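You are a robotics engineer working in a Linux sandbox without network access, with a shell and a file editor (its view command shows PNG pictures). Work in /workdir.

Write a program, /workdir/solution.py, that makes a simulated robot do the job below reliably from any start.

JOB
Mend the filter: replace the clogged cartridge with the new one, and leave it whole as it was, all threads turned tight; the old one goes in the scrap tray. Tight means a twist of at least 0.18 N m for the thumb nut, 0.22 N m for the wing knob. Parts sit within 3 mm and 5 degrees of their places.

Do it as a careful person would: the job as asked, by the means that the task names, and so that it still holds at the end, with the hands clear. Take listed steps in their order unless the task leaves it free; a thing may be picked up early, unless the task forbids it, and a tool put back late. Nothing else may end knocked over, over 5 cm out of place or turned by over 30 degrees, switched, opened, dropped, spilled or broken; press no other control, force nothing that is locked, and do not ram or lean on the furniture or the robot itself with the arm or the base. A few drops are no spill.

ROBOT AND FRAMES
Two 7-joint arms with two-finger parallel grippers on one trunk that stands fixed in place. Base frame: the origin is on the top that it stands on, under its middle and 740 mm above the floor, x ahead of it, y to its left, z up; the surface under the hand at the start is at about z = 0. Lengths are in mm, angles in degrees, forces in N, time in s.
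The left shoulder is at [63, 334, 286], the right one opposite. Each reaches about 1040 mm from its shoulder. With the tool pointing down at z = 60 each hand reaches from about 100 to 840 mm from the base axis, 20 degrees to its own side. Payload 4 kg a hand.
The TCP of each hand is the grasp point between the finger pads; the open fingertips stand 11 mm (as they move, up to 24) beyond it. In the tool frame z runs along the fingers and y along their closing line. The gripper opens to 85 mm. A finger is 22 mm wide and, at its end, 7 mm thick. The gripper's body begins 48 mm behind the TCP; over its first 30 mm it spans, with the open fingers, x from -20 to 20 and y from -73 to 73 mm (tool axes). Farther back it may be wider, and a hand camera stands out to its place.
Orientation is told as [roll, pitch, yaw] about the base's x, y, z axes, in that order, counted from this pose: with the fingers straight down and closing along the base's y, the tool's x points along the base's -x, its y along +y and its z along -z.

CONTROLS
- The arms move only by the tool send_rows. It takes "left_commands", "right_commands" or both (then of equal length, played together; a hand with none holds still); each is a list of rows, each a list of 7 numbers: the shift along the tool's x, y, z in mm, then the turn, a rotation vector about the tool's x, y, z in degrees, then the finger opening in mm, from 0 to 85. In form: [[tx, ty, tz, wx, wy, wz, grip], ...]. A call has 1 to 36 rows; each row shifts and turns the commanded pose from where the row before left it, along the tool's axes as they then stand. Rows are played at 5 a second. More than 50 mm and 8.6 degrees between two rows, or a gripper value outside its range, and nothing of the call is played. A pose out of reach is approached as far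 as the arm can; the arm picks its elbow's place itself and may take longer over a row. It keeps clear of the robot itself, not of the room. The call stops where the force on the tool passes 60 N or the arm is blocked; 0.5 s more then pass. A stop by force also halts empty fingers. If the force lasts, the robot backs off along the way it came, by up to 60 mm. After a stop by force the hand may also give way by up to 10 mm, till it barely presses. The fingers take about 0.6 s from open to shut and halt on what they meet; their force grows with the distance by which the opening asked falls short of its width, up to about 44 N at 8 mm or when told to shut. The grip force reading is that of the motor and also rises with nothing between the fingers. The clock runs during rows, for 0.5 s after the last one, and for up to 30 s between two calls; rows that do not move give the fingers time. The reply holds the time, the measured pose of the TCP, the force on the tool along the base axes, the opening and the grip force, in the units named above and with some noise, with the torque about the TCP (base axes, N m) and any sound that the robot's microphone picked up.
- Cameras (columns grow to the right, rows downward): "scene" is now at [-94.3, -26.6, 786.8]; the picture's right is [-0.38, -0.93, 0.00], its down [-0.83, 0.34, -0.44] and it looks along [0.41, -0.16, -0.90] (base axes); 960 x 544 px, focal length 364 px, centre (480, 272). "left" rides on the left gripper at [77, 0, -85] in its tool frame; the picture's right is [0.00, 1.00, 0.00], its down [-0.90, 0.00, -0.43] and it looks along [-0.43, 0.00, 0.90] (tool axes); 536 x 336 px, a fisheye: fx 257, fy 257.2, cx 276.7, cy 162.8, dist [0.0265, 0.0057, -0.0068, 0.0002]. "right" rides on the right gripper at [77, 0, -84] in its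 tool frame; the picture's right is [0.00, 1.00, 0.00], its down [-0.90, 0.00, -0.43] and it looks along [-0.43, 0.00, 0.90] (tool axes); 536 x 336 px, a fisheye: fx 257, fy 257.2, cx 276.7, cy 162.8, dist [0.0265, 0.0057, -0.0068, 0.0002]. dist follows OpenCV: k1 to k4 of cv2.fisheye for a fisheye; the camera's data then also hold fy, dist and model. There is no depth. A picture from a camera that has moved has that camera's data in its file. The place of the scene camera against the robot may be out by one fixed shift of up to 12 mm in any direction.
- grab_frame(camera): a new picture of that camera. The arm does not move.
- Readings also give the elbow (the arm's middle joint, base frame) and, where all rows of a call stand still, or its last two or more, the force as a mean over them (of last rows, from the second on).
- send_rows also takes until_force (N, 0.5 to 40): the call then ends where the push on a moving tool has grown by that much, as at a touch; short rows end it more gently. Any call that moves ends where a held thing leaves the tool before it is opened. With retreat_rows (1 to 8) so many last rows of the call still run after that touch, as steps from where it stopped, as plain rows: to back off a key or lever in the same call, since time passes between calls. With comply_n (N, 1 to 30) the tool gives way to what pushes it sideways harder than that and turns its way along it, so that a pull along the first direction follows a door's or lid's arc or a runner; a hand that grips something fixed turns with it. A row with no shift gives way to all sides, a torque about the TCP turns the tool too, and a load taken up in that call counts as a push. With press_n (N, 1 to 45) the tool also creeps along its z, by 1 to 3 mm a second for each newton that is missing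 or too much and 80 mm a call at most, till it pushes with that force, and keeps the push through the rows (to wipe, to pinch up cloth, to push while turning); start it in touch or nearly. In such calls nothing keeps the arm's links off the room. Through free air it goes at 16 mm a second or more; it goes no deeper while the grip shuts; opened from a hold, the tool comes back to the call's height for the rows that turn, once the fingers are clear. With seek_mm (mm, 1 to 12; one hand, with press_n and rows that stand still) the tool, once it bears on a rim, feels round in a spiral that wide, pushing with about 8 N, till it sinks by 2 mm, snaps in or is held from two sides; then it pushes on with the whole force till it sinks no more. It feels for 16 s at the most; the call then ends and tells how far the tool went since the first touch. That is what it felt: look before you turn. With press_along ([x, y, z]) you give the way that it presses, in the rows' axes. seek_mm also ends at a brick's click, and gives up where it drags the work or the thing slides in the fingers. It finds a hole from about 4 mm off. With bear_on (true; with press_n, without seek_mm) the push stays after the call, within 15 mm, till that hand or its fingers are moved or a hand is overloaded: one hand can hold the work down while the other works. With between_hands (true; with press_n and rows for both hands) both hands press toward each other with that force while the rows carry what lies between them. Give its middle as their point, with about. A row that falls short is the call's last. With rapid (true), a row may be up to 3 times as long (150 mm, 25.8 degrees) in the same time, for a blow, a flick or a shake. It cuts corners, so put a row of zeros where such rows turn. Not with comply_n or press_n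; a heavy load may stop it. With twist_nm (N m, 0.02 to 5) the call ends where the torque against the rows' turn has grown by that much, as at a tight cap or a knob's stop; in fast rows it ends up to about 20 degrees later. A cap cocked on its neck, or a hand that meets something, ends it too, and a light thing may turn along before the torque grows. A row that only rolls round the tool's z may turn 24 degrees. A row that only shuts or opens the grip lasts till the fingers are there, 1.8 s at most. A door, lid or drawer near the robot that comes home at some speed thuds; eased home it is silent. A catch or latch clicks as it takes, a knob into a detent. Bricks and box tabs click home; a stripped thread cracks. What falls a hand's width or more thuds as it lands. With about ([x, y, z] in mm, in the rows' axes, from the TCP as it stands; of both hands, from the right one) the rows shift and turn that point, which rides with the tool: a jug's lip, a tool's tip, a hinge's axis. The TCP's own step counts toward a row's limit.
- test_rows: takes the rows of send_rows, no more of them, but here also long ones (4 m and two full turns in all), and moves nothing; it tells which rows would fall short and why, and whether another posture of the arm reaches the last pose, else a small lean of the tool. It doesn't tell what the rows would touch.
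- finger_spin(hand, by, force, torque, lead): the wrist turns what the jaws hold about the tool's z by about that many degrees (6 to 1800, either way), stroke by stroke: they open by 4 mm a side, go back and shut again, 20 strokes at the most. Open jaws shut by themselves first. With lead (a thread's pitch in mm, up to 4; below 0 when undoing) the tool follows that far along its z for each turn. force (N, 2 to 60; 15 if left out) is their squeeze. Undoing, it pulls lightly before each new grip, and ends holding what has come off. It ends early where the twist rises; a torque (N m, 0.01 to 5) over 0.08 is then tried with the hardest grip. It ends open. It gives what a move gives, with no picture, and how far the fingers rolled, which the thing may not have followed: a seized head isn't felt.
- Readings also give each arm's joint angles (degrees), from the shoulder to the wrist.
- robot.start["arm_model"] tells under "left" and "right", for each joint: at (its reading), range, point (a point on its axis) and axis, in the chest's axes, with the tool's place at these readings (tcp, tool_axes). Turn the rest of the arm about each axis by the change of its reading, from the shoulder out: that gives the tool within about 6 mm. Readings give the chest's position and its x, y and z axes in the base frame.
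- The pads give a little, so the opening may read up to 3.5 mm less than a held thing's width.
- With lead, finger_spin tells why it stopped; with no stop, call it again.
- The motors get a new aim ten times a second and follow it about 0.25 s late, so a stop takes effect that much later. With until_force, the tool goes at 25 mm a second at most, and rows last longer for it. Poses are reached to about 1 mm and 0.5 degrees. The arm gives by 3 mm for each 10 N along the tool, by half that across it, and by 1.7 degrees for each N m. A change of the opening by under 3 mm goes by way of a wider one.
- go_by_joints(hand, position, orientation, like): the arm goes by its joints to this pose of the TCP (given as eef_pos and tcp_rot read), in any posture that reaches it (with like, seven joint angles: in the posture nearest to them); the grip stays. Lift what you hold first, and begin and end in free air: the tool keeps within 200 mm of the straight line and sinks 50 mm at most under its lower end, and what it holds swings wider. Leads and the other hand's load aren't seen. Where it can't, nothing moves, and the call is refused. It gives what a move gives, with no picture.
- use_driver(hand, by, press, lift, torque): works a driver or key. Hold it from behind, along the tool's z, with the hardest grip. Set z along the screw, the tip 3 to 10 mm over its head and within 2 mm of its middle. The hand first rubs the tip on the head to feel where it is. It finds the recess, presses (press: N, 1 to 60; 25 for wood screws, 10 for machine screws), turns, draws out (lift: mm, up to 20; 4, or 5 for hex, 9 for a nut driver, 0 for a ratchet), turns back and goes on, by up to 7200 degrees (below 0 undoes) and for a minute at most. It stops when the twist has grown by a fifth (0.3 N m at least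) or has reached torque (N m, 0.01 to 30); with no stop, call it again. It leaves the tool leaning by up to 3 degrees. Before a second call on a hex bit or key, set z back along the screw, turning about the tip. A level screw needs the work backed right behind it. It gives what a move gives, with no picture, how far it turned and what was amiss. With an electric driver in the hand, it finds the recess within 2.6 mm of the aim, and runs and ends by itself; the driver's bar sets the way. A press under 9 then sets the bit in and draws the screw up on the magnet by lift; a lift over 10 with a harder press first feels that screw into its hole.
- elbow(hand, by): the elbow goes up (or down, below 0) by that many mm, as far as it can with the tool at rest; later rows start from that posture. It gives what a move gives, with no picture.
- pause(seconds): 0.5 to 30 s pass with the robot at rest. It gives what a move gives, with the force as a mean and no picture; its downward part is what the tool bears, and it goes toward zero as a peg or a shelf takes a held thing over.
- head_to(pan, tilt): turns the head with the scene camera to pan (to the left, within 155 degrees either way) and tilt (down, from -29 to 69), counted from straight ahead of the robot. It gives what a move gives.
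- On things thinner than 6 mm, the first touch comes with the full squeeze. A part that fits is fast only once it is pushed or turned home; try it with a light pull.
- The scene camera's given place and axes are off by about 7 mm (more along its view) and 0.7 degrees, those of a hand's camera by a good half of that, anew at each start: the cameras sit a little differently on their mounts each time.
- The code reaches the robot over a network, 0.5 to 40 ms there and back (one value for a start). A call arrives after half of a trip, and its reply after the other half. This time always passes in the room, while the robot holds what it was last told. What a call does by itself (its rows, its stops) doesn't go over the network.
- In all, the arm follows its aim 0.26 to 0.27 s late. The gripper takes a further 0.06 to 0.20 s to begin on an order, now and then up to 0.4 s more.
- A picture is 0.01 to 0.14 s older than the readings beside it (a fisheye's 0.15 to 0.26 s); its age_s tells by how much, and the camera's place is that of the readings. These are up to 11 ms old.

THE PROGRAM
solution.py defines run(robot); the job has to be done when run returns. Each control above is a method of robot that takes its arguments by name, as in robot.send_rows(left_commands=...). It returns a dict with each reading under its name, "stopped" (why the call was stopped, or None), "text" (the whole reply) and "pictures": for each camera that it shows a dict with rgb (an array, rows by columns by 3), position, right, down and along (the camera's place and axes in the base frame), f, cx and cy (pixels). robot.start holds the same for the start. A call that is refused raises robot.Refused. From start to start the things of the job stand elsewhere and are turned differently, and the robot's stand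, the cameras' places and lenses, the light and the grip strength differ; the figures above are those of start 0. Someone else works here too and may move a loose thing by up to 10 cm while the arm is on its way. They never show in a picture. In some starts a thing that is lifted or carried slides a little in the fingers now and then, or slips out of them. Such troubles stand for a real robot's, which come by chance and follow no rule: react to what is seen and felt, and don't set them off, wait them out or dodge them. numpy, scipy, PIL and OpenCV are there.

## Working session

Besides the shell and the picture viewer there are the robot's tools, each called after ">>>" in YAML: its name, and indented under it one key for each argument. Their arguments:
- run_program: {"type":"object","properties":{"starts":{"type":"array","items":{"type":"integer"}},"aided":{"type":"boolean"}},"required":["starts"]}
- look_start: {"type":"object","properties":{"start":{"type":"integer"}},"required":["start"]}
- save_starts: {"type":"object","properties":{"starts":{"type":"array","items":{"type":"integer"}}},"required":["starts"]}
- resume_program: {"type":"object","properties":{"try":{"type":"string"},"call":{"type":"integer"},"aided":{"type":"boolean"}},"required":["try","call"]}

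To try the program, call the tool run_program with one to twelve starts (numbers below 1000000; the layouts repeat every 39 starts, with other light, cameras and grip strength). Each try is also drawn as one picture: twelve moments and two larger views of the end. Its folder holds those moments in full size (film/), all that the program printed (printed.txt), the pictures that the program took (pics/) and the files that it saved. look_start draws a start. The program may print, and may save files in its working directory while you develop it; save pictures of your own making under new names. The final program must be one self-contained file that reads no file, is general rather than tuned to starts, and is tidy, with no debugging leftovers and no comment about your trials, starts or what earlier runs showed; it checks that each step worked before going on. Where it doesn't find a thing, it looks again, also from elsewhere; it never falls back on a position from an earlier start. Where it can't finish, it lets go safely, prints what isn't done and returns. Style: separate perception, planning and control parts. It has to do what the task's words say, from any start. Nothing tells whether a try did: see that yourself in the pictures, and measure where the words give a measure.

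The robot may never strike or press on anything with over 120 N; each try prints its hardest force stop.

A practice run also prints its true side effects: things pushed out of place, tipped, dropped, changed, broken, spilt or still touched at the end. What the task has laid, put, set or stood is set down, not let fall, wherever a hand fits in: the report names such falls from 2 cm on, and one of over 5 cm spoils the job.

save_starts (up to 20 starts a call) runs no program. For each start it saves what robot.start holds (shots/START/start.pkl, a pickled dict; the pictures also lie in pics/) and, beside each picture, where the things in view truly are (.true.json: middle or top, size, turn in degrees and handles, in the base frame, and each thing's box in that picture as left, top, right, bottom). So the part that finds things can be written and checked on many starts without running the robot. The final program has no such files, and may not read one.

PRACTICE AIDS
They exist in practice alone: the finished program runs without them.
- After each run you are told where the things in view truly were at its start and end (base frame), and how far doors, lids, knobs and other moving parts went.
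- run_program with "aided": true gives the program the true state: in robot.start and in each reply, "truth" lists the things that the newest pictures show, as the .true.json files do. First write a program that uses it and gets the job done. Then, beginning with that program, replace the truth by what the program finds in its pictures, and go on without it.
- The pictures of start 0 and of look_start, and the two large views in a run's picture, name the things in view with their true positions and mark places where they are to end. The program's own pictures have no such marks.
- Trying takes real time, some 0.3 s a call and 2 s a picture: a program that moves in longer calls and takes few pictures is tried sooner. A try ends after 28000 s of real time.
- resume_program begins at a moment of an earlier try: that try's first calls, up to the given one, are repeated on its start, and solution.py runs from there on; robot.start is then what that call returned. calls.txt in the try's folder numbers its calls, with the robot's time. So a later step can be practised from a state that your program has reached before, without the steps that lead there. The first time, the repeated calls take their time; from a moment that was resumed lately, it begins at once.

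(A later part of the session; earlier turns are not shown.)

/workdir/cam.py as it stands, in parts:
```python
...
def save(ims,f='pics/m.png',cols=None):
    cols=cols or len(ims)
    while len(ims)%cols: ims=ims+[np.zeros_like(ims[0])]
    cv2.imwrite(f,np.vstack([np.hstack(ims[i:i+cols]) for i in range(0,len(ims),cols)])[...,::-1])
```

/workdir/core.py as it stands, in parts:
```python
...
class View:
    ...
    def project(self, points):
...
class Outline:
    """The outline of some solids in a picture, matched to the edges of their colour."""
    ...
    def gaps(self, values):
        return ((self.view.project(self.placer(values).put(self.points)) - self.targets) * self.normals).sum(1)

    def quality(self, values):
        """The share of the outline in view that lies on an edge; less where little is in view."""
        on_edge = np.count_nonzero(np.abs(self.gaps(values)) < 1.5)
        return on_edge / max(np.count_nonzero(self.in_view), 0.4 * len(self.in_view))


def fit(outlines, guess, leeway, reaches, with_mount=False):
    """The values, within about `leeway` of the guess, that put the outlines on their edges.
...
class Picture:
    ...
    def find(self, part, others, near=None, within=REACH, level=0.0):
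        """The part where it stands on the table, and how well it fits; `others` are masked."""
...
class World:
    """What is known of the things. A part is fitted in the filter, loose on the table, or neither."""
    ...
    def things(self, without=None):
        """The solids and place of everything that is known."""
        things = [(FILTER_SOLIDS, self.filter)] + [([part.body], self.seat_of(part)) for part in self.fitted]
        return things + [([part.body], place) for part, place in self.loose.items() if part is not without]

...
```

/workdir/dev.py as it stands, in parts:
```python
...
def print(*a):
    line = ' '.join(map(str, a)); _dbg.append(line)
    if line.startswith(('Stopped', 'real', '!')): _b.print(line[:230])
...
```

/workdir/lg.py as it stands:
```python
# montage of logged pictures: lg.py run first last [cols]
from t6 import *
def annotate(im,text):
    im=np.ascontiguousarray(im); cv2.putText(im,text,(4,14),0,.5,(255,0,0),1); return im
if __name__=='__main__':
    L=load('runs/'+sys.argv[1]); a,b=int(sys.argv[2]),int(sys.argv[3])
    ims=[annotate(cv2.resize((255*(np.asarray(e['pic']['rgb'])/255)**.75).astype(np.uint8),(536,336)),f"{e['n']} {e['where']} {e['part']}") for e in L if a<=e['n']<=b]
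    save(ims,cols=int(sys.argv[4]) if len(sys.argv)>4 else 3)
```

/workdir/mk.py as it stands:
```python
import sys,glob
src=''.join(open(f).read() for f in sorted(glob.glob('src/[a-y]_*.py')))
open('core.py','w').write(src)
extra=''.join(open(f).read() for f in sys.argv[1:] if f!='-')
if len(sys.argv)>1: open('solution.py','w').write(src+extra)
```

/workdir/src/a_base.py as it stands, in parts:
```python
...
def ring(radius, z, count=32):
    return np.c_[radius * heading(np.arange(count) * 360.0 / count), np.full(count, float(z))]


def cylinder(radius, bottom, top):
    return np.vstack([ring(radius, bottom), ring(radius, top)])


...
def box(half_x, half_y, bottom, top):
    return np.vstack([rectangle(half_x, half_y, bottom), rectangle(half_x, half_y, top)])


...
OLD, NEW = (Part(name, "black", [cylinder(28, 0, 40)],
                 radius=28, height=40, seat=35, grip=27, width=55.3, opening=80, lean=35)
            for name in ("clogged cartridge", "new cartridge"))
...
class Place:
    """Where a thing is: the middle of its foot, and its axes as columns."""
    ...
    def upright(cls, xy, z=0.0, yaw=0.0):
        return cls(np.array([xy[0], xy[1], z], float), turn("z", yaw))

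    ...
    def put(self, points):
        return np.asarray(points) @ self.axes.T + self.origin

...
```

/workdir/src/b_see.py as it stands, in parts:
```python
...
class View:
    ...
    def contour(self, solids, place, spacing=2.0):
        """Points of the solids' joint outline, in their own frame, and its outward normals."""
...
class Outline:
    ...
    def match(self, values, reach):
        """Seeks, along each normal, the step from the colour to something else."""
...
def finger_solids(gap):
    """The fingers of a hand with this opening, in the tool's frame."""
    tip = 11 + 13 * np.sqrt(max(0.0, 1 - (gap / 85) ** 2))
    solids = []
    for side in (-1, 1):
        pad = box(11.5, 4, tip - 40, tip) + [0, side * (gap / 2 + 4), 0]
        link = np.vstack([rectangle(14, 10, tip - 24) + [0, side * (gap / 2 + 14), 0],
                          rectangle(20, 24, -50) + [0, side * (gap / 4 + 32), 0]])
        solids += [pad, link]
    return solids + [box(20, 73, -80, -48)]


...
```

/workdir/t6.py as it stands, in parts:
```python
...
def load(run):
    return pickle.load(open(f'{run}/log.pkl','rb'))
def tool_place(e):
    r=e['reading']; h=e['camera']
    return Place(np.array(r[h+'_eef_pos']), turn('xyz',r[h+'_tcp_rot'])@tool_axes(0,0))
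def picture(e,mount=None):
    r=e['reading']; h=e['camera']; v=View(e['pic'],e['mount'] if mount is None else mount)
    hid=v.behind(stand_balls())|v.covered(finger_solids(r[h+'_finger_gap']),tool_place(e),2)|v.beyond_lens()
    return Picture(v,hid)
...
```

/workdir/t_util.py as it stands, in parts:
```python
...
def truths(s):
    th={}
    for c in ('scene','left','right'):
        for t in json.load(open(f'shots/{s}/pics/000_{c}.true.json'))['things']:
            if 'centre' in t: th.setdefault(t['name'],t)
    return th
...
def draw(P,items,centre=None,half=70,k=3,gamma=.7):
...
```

View /workdir/pics/m.png

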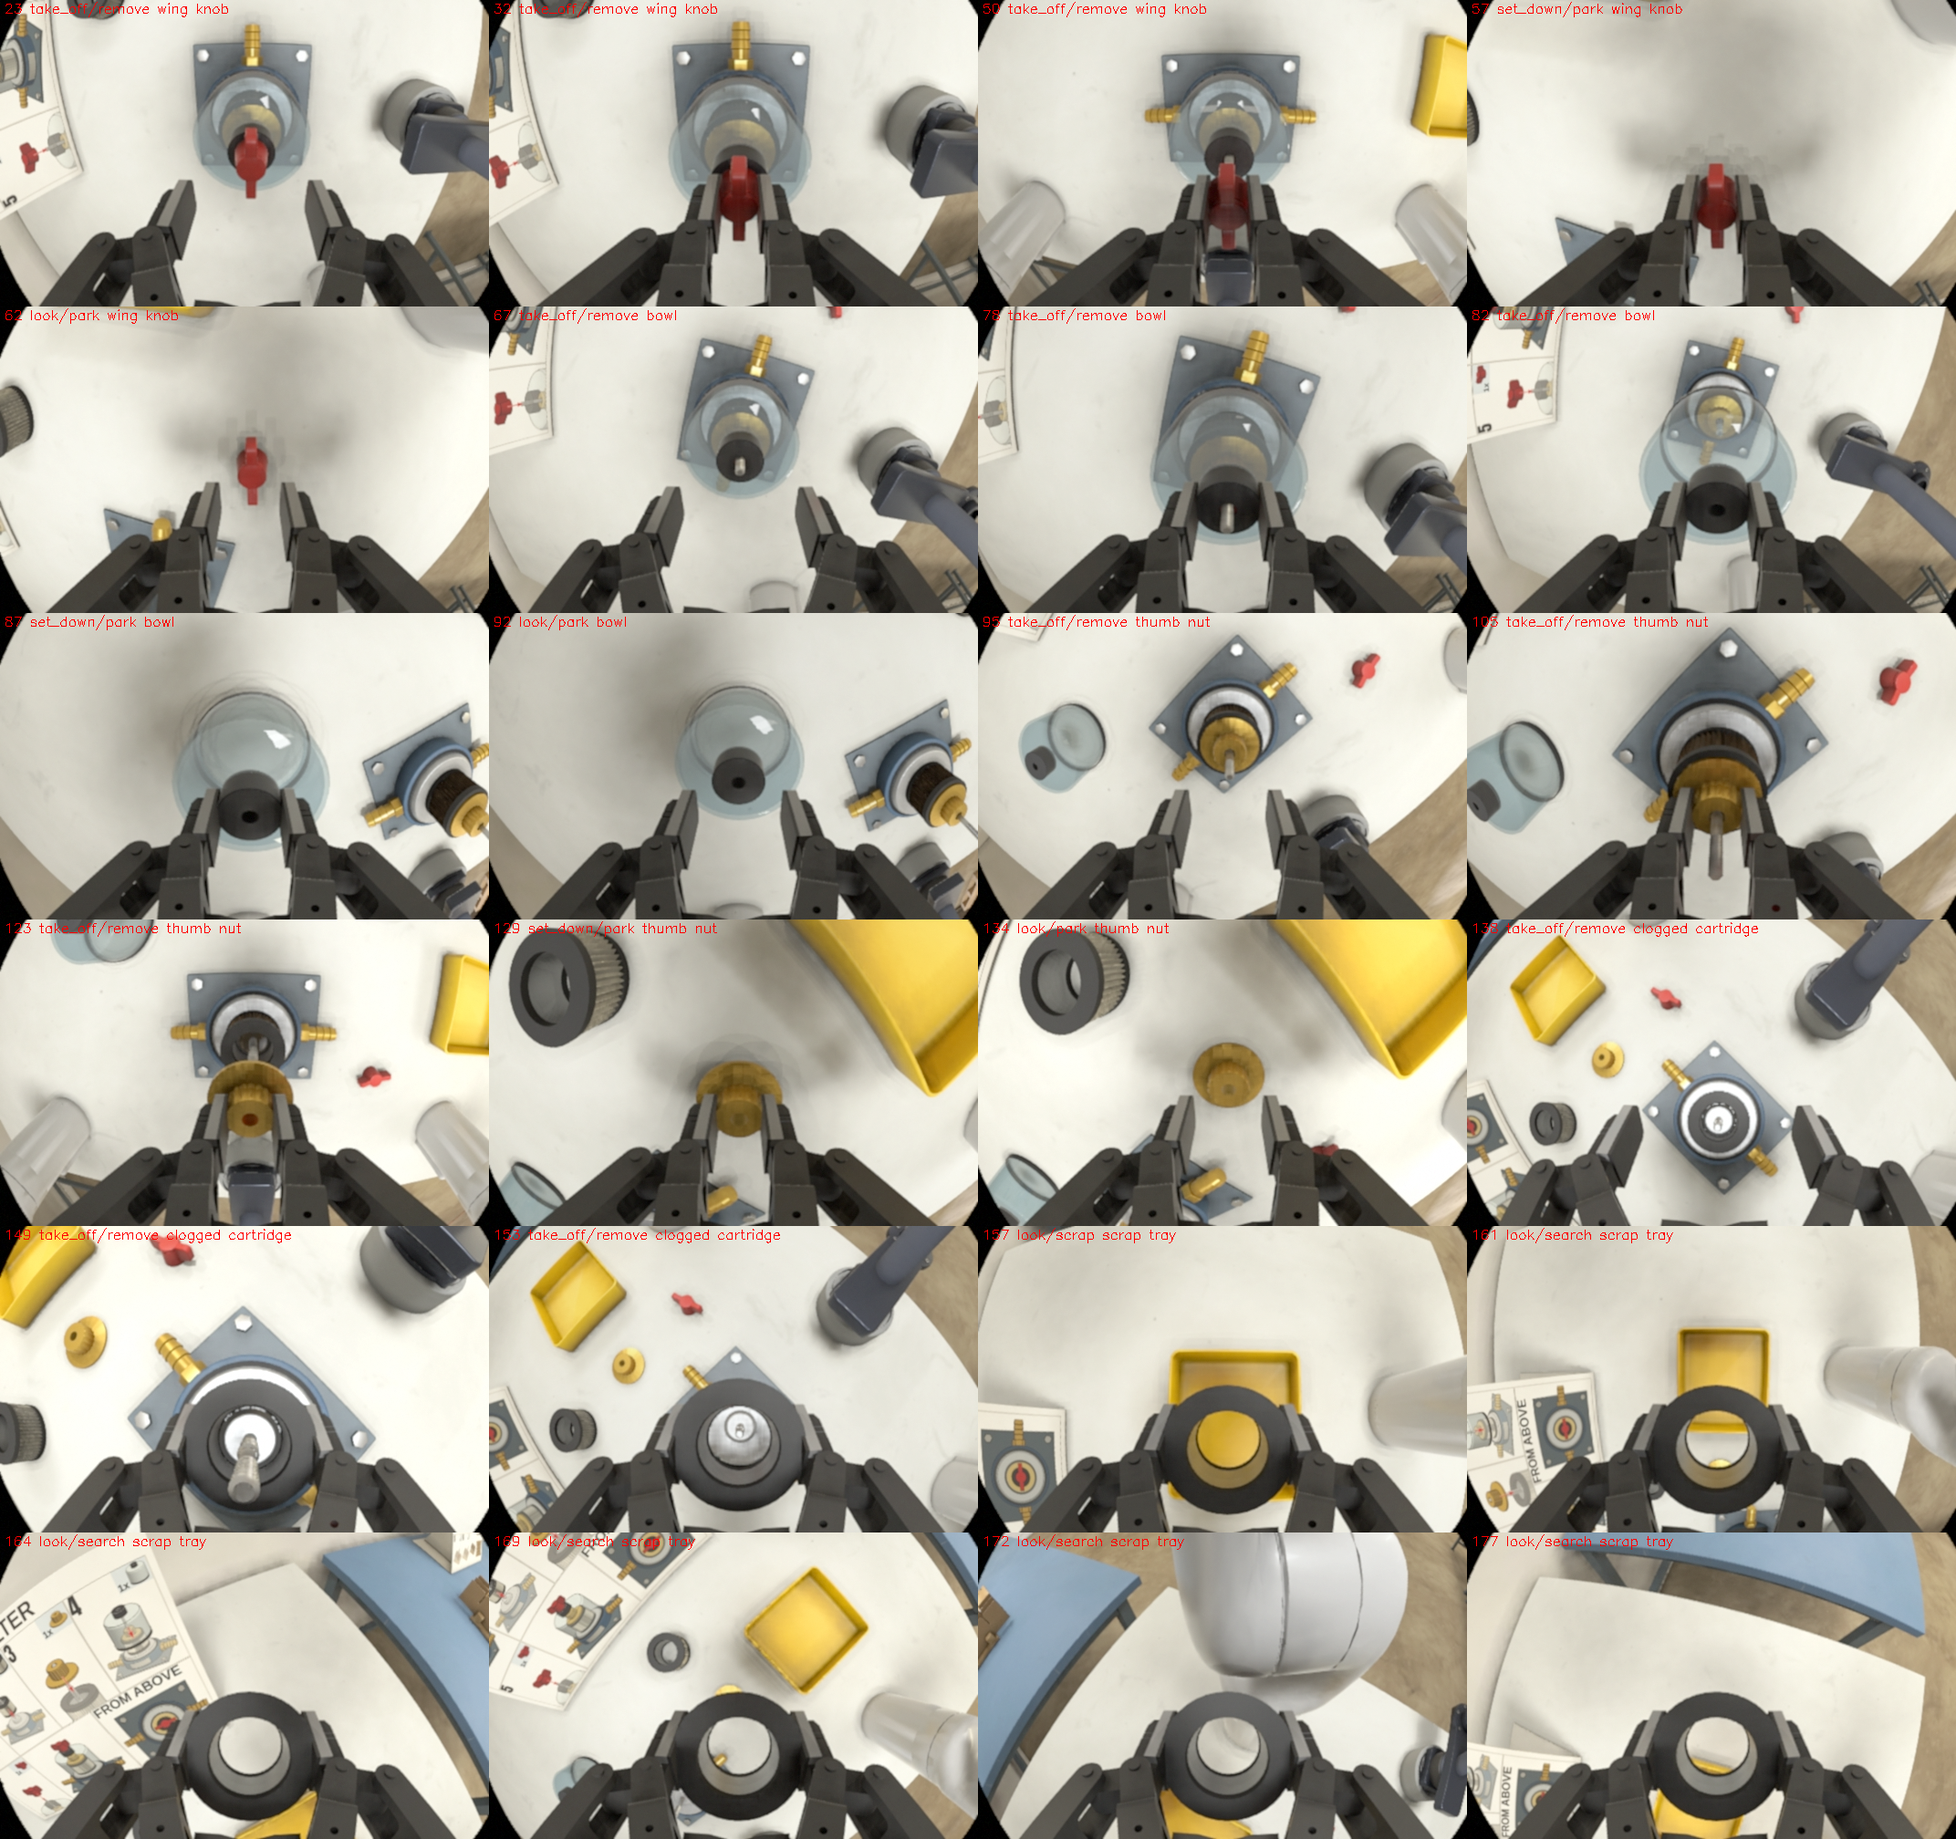

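```bash
cd /workdir; for s in 1 2 6 7 9; do echo == $s; grep -v "off aim [45]\.\|risen" runs/027_start$s/debug.txt | sed -n '1,/put the clogged/p' | grep "in hand\|MOVED\|off aim\|filter \[\|stopped\|hand:" | cut -c1-210 ; done; grep "off aim" runs/027_start*/debug.txt | grep -v "aim [456]\." | cut -c1-420 | head
```

```text
== 1
  filter [215.19 100.3 ] knob 90.0 mount [-3.77 -1.53 -2.14  0.33 -0.39  0.16] 0.90
    [call 31 t=51.9] in hand wing knob: [  0.5   0.1 -15.    0. ] tcp z 143.0 gap 20.0
    [call 45 t=153.7] MOVED wing knob: [215.0, 100.0, 134.0] -> [216.0, 100.0, 137.0] tilt 1 yaw 32.0 [215.1 100.1 148.4]
    [call 47 t=156.6] in hand wing knob: [  0.3   0.7 -11.6   1. ] tcp z 182.6 gap 19.1
  hand: wing knob [273.3 -58.8] 93 0.74
    [call 73 t=190.0] in hand filter bowl: [  0.6   0.3 -55.2   0. ] tcp z 127.2 gap 32.8
  hand: bowl [214.2 290. ] -1 0.96
    [call 98 t=220.6] in hand thumb nut: [  0.1  -0.4 -20.    0. ] tcp z 104.0 gap 25.8
    [call 113 t=318.4] MOVED thumb nut: [215.0, 100.0, 94.0] -> [215.0, 101.0, 106.0] tilt 1 yaw 8.0 [215.4 100.7 129.6]
    [call 114 t=320.6] in hand thumb nut: [ -0.9  -0.  -23.9   1. ] tcp z 159.9 gap 23.7
  hand: thumb nut [ 92.5 145.2] 0 0.83
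== 2
  filter [214.95   0.42] knob 90.1 mount [-4.79 -1.53 -7.83  0.13 -0.17  0.21] 0.93
    [call 31 t=48.8] in hand wing knob: [ -0.4  -0.2 -14.    0. ] tcp z 142.0 gap 20.1
    [call 48 t=148.6] MOVED wing knob: [215.0, 0.0, 135.0] -> [216.0, 0.0, 142.0] tilt 1 yaw -8.0 [215.2   0.3 156.6]
    [call 49 t=150.8] in hand wing knob: [ -0.3   0.  -15.7   1. ] tcp z 187.7 gap 19.5
  hand: wing knob [362.9  26. ] 157 0.71
    [call 75 t=179.7] in hand filter bowl: [ -0.2  -0.2 -54.9   0. ] tcp z 126.9 gap 33.9
  hand: bowl [349.5 162. ] 1 0.97
    [call 100 t=209.5] in hand thumb nut: [ -0.1   0.  -19.4   0. ] tcp z 103.4 gap 25.6
    [call 115 t=304.6] MOVED thumb nut: [215.0, 0.0, 91.0] -> [216.0, 0.0, 95.0] tilt 0 yaw -67.0 [213.6  -0.5 114.7]
    [call 116 t=305.6] MOVED thumb nut: [216.0, 0.0, 95.0] -> [217.0, -1.0, 103.0] tilt 0 yaw -67.0 [214.5  -0.6 122.8]
    [call 117 t=307.7] in hand thumb nut: [ -2.6   0.3 -19.8   1. ] tcp z 151.8 gap 23.6
    [call 122 t=316.9] in hand thumb nut: [  0.    1.8 -19.4   0. ] tcp z 78.4 gap 23.6
    [call 123 t=318.2] in hand thumb nut: [ -2.3  -0.1 -19.4   0. ] tcp z 44.4 gap 23.6
  hand: thumb nut [ 156.1 -161.6] 0 0.94
== 6
  filter [599.57 -84.86] knob -0.4 mount [-5.04  1.37  2.53  0.7  -0.08 -0.15] 0.94
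    [call 30 t=51.7] in hand wing knob: [  0.1  -0.2 -15.5   0. ] tcp z 143.5 gap 20.0
    [call 44 t=149.0] MOVED wing knob: [600.0, -85.0, 134.0] -> [600.0, -86.0, 137.0] tilt 0 yaw 106.0 [599.5 -85.9 148.2]
    [call 45 t=149.7] MOVED wing knob: [600.0, -86.0, 137.0] -> [600.0, -84.0, 140.0] tilt 0 yaw 106.0 [599.7 -84.8 151.7]
    [call 46 t=151.9] in hand wing knob: [ -0.6   0.2 -11.6   0. ] tcp z 182.6 gap 20.0
  hand: wing knob [ 572.3 -232.3] 31 0.85
    [call 76 t=185.5] in hand filter bowl: [  0.8   0.  -54.9   0. ] tcp z 126.9 gap 32.7
  hand: bowl [ 421.1 -150. ] 0 0.93
    [call 100 t=214.7] in hand thumb nut: [ -0.7  -0.4 -19.8   0. ] tcp z 103.8 gap 24.5
    [call 115 t=316.0] MOVED thumb nut: [600.0, -86.0, 94.0] -> [599.0, -87.0, 105.0] tilt 0 yaw 67.0 [599.6 -86.3 129.1]
    [call 116 t=318.2] in hand thumb nut: [  0.7   0.3 -24.    0. ] tcp z 160.0 gap 23.4
  hand: thumb nut [546.7  57.2] 0 0.88
== 7
  filter [215.2  99.4] knob 90.3 mount [-1.41 -3.21 -3.16  0.29 -0.34  0.42] 0.92
    [call 31 t=50.1] in hand wing knob: [ -0.5  -0.1 -14.9   0. ] tcp z 142.9 gap 20.0
    [call 46 t=150.2] MOVED wing knob: [215.0, 100.0, 136.0] -> [214.0, 99.0, 139.0] tilt 1 yaw 14.0 [215.   99.5 151.5]
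    [call 47 t=152.4] in hand wing knob: [ -0.8   0.2 -13.2   1. ] tcp z 182.2 gap 20.0
    [call 52] right off aim 6.5 mm 0.2 deg, 22 rows, q [ 54.1  27.7   3.3 124.6  -3.   27.6  26.8] ["right joints allow a turn about the tool's z of: [270.0, -220.0]"]
  hand: wing knob [273.6 -59.3] 75 0.79
    [call 75 t=186.4] in hand filter bowl: [ -0.6   0.5 -53.8   0. ] tcp z 125.8 gap 32.8
  hand: bowl [215.1 288.4] 4 0.96
    [call 104 t=218.7] in hand thumb nut: [ -0.2  -0.1 -20.1   0. ] tcp z 104.1 gap 24.5
    [call 119 t=316.2] MOVED thumb nut: [215.0, 100.0, 94.0] -> [216.0, 99.0, 106.0] tilt 1 yaw -7.0 [215.3  99.5 130.3]
    [call 120 t=318.4] in hand thumb nut: [  1.2   0.2 -24.9   1. ] tcp z 160.9 gap 23.6
    [call 125 send_rows] stopped=stopped in row 10 (right hand): the held thing left the tool; the commanded pose is now the measured one heard=thud []
    [call 125 t=327.1] in hand thumb nut: [  6.4   6.6 -81.    0. ] tcp z 91.0 gap 0.0
  hand: thumb nut [345.9 146.6] 0 0.90
  hand: thumb nut [345.9 145.8] 0 0.99
  hand: thumb nut [346. 146.] 0 0.91
    [call 147 t=352.3] in hand thumb nut: [ -1.8   0.3 -19.8   0. ] tcp z 69.8 gap 25.8
  hand: thumb nut [336.1 143.5] 0 0.91
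== 9
  filter [ 184.06 -199.84] knob 89.9 mount [ 0.84  3.78  2.41 -0.18 -0.29  0.29] 0.94
    [call 30 t=52.2] in hand wing knob: [ -0.1  -0.  -14.9   0. ] tcp z 142.9 gap 20.1
    [call 46 t=158.6] in hand wing knob: [  0.6   0.4 -12.1   0. ] tcp z 182.1 gap 19.3
  hand: wing knob [389.2 -25.8] 136 0.75
    [call 72 t=191.3] in hand filter bowl: [ -0.   -0.1 -54.8   0. ] tcp z 126.8 gap 32.6
  hand: bowl [278.4 -36. ] 0 0.96
    [call 98 t=221.0] in hand thumb nut: [  0.   -0.2 -20.2   0. ] tcp z 104.2 gap 24.8
    [call 112 t=319.6] MOVED thumb nut: [185.0, -200.0, 91.0] -> [185.0, -201.0, 95.0] tilt 1 yaw 98.0 [ 184.4 -200.4  118.5]
    [call 113 t=320.8] MOVED thumb nut: [185.0, -201.0, 95.0] -> [184.0, -201.0, 105.0] tilt 0 yaw 98.0 [ 183.5 -200.5  128.7]
    [call 114 t=322.9] in hand thumb nut: [  0.3  -0.1 -23.3   0. ] tcp z 160.3 gap 24.0
  hand: thumb nut [ 410.2 -160. ] 0 0.87
runs/027_start9/debug.txt:    [call 168] left off aim 274.7 mm 125.6 deg, 34 rows, q [ 48.6  16.6 -34.6 112.1 -20.5  51.8  93.8] ["left hand out of reach, approached as far as the arm can: row 13 (row 13: the arm would meet the robot's body; short by 13.0 mm and 6.0 degrees)", "left joints allow a turn about the tool's z of: [120.0, 0.0]"]
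runs/027_start9/debug.txt:    [call 169] left off aim 275.0 mm 125.7 deg, 34 rows, q [ 48.5  16.5 -34.6 112.1 -20.6  51.8  93.7] ["left hand out of reach, approached as far as the arm can: row 1 (row 1: the arm would meet the robot's body; short by 8.0 mm and 4.0 degrees)", "left joints allow a turn about the tool's z of: [120.0, 0.0]"]
runs/027_start9/debug.txt:    [call 170] left off aim 275.0 mm 125.7 deg, 34 rows, q [ 48.5  16.5 -34.6 112.1 -20.6  51.8  93.7] ["left hand out of reach, approached as far as the arm can: row 1 (row 1: the arm would meet the robot's body; short by 8.0 mm and 4.0 degrees)", "left joints allow a turn about the tool's z of: [120.0, 0.0]"]
runs/027_start9/debug.txt:    [call 171] left off aim 275.0 mm 125.7 deg, 34 rows, q [ 48.5  16.5 -34.6 112.1 -20.6  51.8  93.7] ["left hand out of reach, approached as far as the arm can: row 1 (row 1: the arm would meet the robot's body; short by 8.0 mm and 4.0 degrees)", "left joints allow a turn about the tool's z of: [120.0, 0.0]"]
```

```bash
cd /workdir; python3 mk.py; cat > t10.py <<'EOF'
from lg import *
L=[e for e in load('runs/027_start7') if e['n']>180][:8]
ims=[]
for e in L:
    P=picture(e); ims.append(annotate(np.asarray(e['pic']['rgb']),f"{e['n']} {e['where']}"))
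    if e['part']=='new cartridge' and len(ims)<12: ims.append(np.dstack([P.colours['black'],P.colours['table'],np.clip(P.colours.light,0,1)]).__mul__(255).astype(np.uint8))
save(ims[:12],cols=3)
e=L[5];P=picture(e); u=P.view.project([58,94,40]).astype(int); print(e['n'],P.colours.light[u[1]-45:u[1]+45:3,u[0]].round(2))
EOF
python3 t10.py
```

```text
203 [0.93 0.92 0.91 0.89 0.86 0.83 0.77 0.7  0.25 0.25 0.24 0.48 0.52 0.49 0.44 0.41 0.41 0.36 0.28 0.25 0.14 0.16 0.16 0.54 0.61 0.62 0.66 0.67 0.7  0.71]
```

View /workdir/pics/m.png

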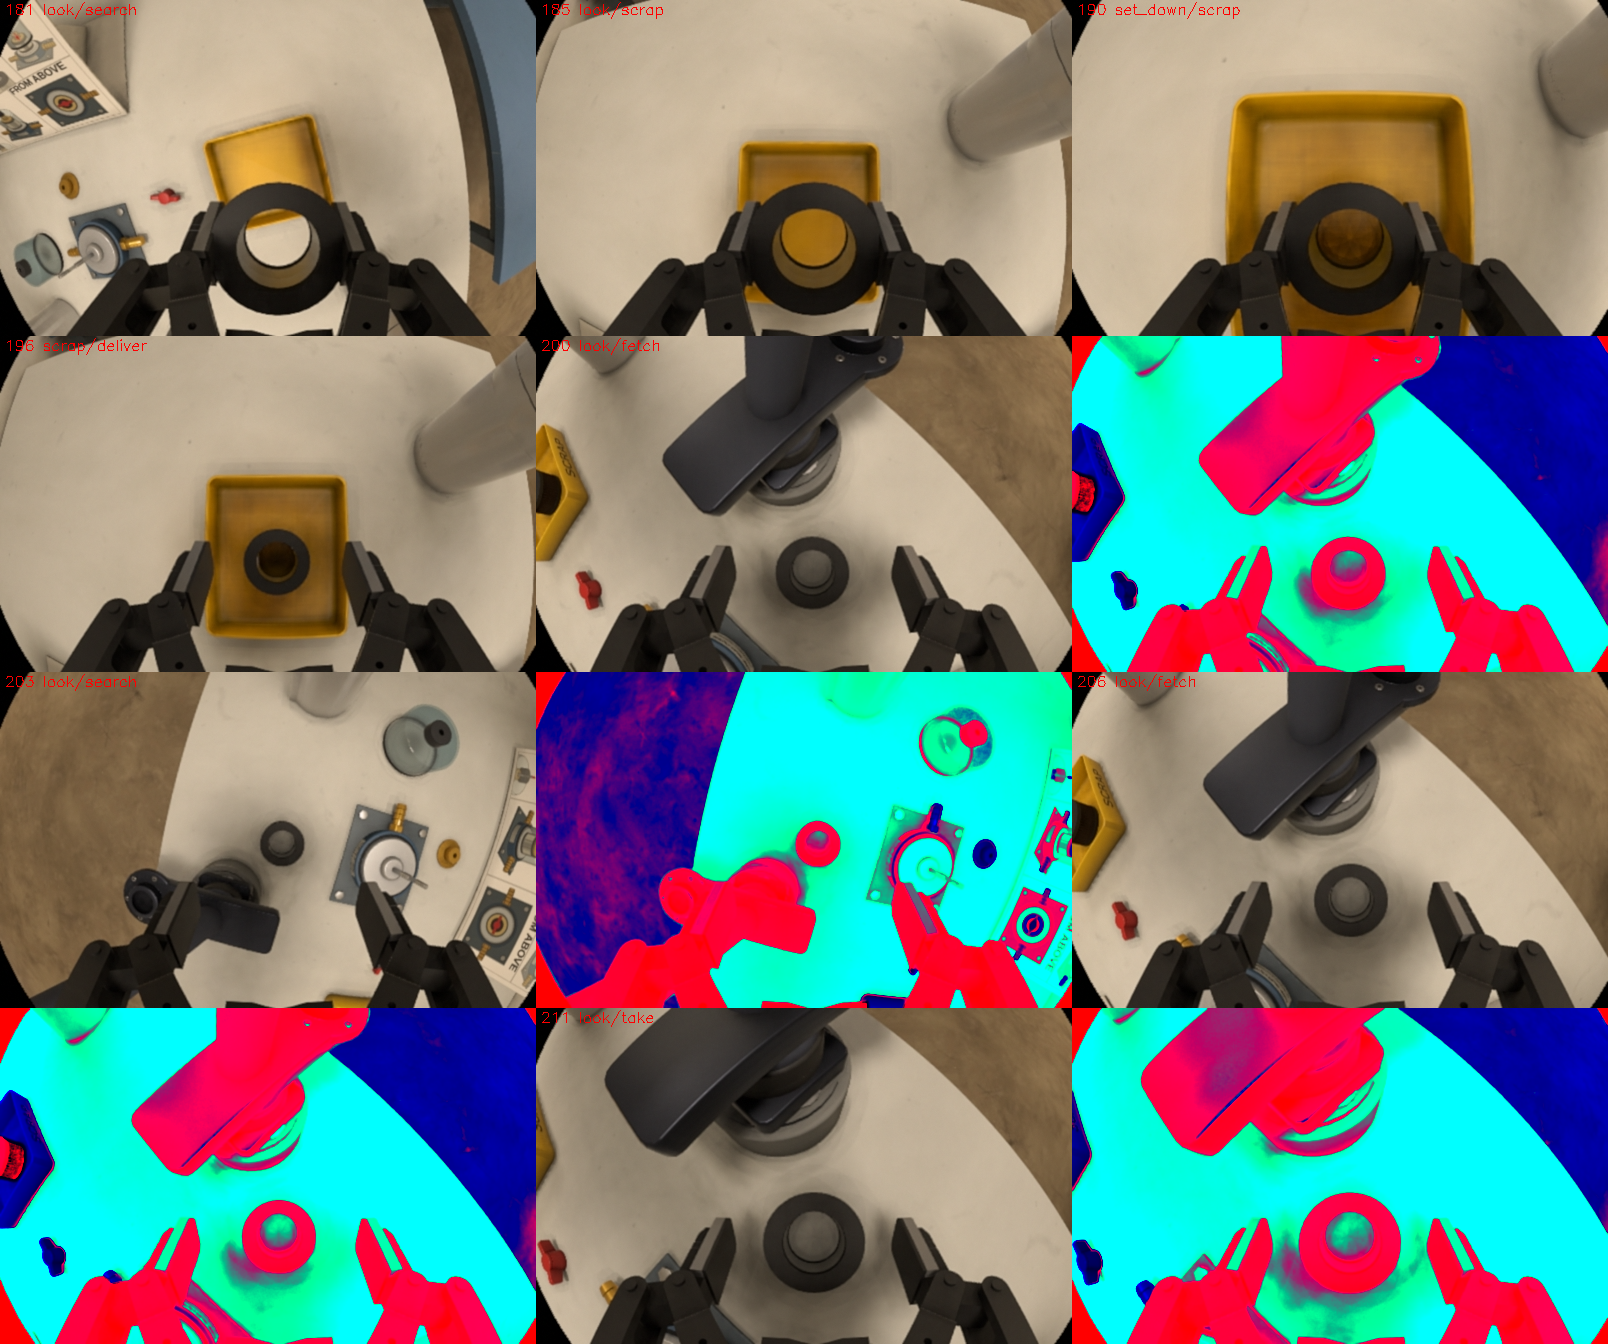

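```bash
cd /workdir; cat > t10.py <<'EOF'
from lg import *
L=[e for e in load('runs/027_start7') if e['n'] in (200,206,211)]
ims=[]
for e in L:
    P=picture(e); W=World(); W.filter=Place.upright([215,100],0,90); W.fitted=set()
    pl,sc=P.find(NEW,W.things(),np.array([58,94]),50); print(pl.xy,sc)
    o=Outline(P,NEW.solids,'black',P.hidden,lambda v:Place.upright(v,0,0)); v=fit([o],[*pl.xy],100,(3,2)); print(v,o.quality(v),len(o.points),o.in_view.sum(),o.gaps(v)[::6].round(1))
    ims.append(draw(P,[(NEW.solids,pl)],[58,94,40],half=70,k=3))
save(ims,cols=3)
EOF
python3 t10.py
```

```text
[58.26 93.96] 0.5180481373662894
[58.26 93.96] 0.5272727272727272 110 110 [-1.6 -1.5 -1.4 -1.2 -1.  -1.1 -1.1 -1.1 -1.  -1.3 -1.4 -1.6 -1.5 -1.7 -1.8 -1.8 -1.8 -1.8 -1.8]
[58.14 94.24] 0.5765765765765766
[58.15 94.24] 0.5855855855855856 111 111 [-1.5 -1.3 -1.4 -1.4 -1.2 -1.3 -1.3 -1.1 -1.2 -1.4 -1.5 -1.3 -1.6 -1.7 -1.7 -1.6 -1.7 -1.8 -1.5]
[57.47 93.46] 0.5154379065091627
[57.45 93.47] 0.528 120 125 [-2.1 -2.1 -2.  -1.8 -1.3 -0.7 -0.4 -0.2  0.1  0.1  0.  -0.2 -0.2 -0.8 -1.5 -1.6 -1.8 -1.9 -1.9 -1.9]
```

View /workdir/pics/m.png

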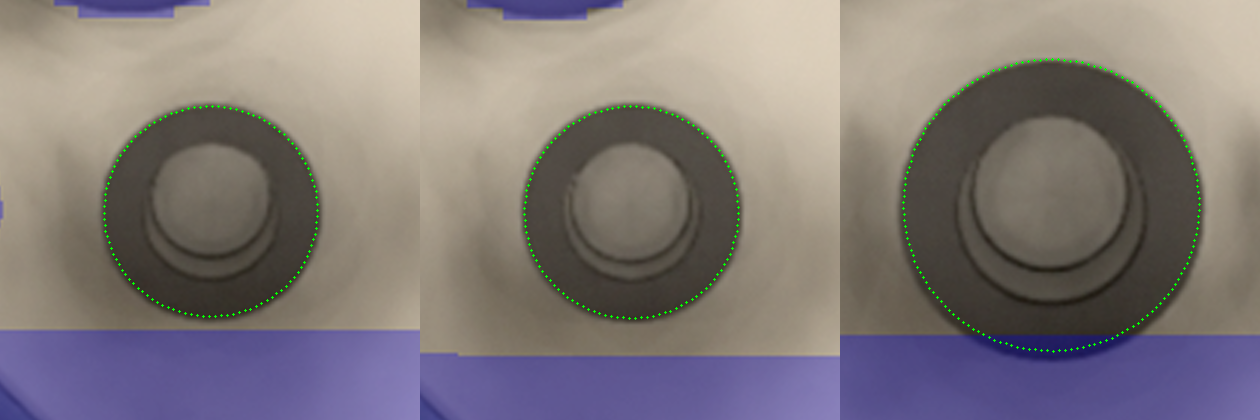

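```bash
cd /workdir; python3 - <<'EOF'
s=open('src/b_see.py').read()
s=s.replace("return solids + [box(20, 73, -80, -48)]","return solids + [box(20, 20, -80, -48)]")
open('src/b_see.py','w').write(s)
EOF
python3 mk.py; cat > t11.py <<'EOF'
from lg import *
print({k:v.get('size') for k,v in truths(0).items()})
def sized(P,make,p0,colour,xy,z,yaw=0):
    p=np.array(p0,float); v=np.array([*xy,yaw],float)
    for reach in (4,3,2):
        o=Outline(P,make(p),colour,P.hidden,lambda v:Place.upright(v,z,v[2])); o.match(v,reach); T,N=o.targets,o.normals
        def res(x):
            pts,n=P.view.contour(make(x[3:]),Place.upright(x,z,x[2]),0.5); u=P.view.project(Place.upright(x,z,x[2]).put(pts))
            j=np.linalg.norm(T[:,None]-u,axis=2).argmin(1)
            return np.r_[((u[j]-T)*n[j]).sum(1),(x[3:]-p0)*.3,(x[2]-yaw)*.01]
        x=least_squares(res,np.r_[v,p],loss='soft_l1',f_scale=.4,diff_step=None,x_scale=1,max_nfev=8,jac=lambda x:np.array([(res(x+.05*d)-res(x-.05*d))/.1 for d in np.eye(len(x))]).T).x; v,p=x[:3],x[3:]
    return v,p,np.median(abs(res(x)))
models={'new cartridge':(lambda p:[cylinder(p[0],0,40)],[28.5],'black'),
 'bowl':(lambda p:[cylinder(p[0],p[1],88)],[17,72],'black'),
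 'thumb nut':(lambda p:[cylinder(p[0],0,3),cylinder(12.5,0,19)],[24.5],'brass'),
 'wing knob':(lambda p:[np.vstack([ring(p[0],0),ring(p[1],24)]),np.vstack([box(p[2],p[3],p[4],24),box(p[5],p[3],p[4]+2,22)])],[11,9,20,3,8,22.5],'red')}
for run in sorted(glob.glob('runs/027_*')):
    for e in load(run):
        if e['where'].startswith('look') and e['part'] in models and not e['held']:
            t=e['truth'][{'bowl':'filter bowl'}.get(e['part'],e['part'])]
            if np.linalg.norm(np.subtract(t['centre'],tool_place(e).origin)[:2])>30 or e['n']>215: continue
            m,p0,c=models[e['part']]; v,p,r=sized(picture(e),m,p0,c,t['centre'][:2],0,t['yaw'])
            print(run[-1],e['n'],e['part'],v[:2]-t['centre'][:2],p,round(r,2))
EOF
OMP_NUM_THREADS=1 python3 t11.py | sort -k3,4 -s
```

```text
{'new cartridge': [56.0, 56.0, 40.0], 'filter bowl': [91.0, 91.0, 88.0], 'thumb nut': [49.0, 49.0, 19.0], 'wing knob': [46.0, 20.0, 24.0], 'clogged cartridge': [56.0, 56.0, 40.0], 'leaflet': [420.0, 193.0, 265.0], 'scrap tray': [150.0, 130.0, 40.0]}
1 87 bowl [-0.14 -0.43] [16.92 69.34] 0.09
7 89 bowl [-0.41 -0.88] [16.8  69.24] 0.11
9 86 bowl [-0.69  0.43] [16.9 69.3] 0.12
2 89 bowl [-1.06  1.24] [16.8  69.05] 0.09
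0 92 bowl [-1.24  1.27] [16.82 69.  ] 0.09
6 90 bowl [-1.32 -0.34] [16.81 68.96] 0.11
7 200 new cartridge [0.49 0.23] [29.03] 0.06
7 203 new cartridge [ 0.11 -1.08] [28.82] 0.07
7 206 new cartridge [0.27 0.44] [29.01] 0.06
7 211 new cartridge [0.31 0.22] [29.08] 0.06
0 134 thumb nut [-0.62  0.9 ] [25.12] 0.09
1 128 thumb nut [0.9 0.2] [25.24] 0.14
2 131 thumb nut [-0.8   0.74] [25.1] 0.08
6 130 thumb nut [-0.53  0.23] [25.15] 0.1
7 135 thumb nut [ 0.85 -1.21] [24.94] 0.23
7 141 thumb nut [ 1.16 -1.1 ] [25.24] 0.18
7 158 thumb nut [ 0.28 -0.59] [25.17] 0.14
9 128 thumb nut [-1.13  0.01] [25.1] 0.24
0 62 wing knob [0.05 0.46] [10.9   8.79 20.12  3.27 10.65 23.28] 0.14
1 61 wing knob [0.34 0.33] [11.03  9.02 20.06  3.   10.27 23.33] 0.29
2 63 wing knob [0.13 0.96] [10.83  8.82 20.34  3.04 11.02 23.28] 0.16
6 60 wing knob [0.28 0.67] [10.94  8.75 19.89  3.3   9.95 23.11] 0.19
7 61 wing knob [ 0.61 -0.23] [10.98  8.95 19.96  3.36 10.12 23.23] 0.2
9 60 wing knob [-0.84  0.21] [11.    8.88 19.87  2.97  8.93 22.89] 0.27
```

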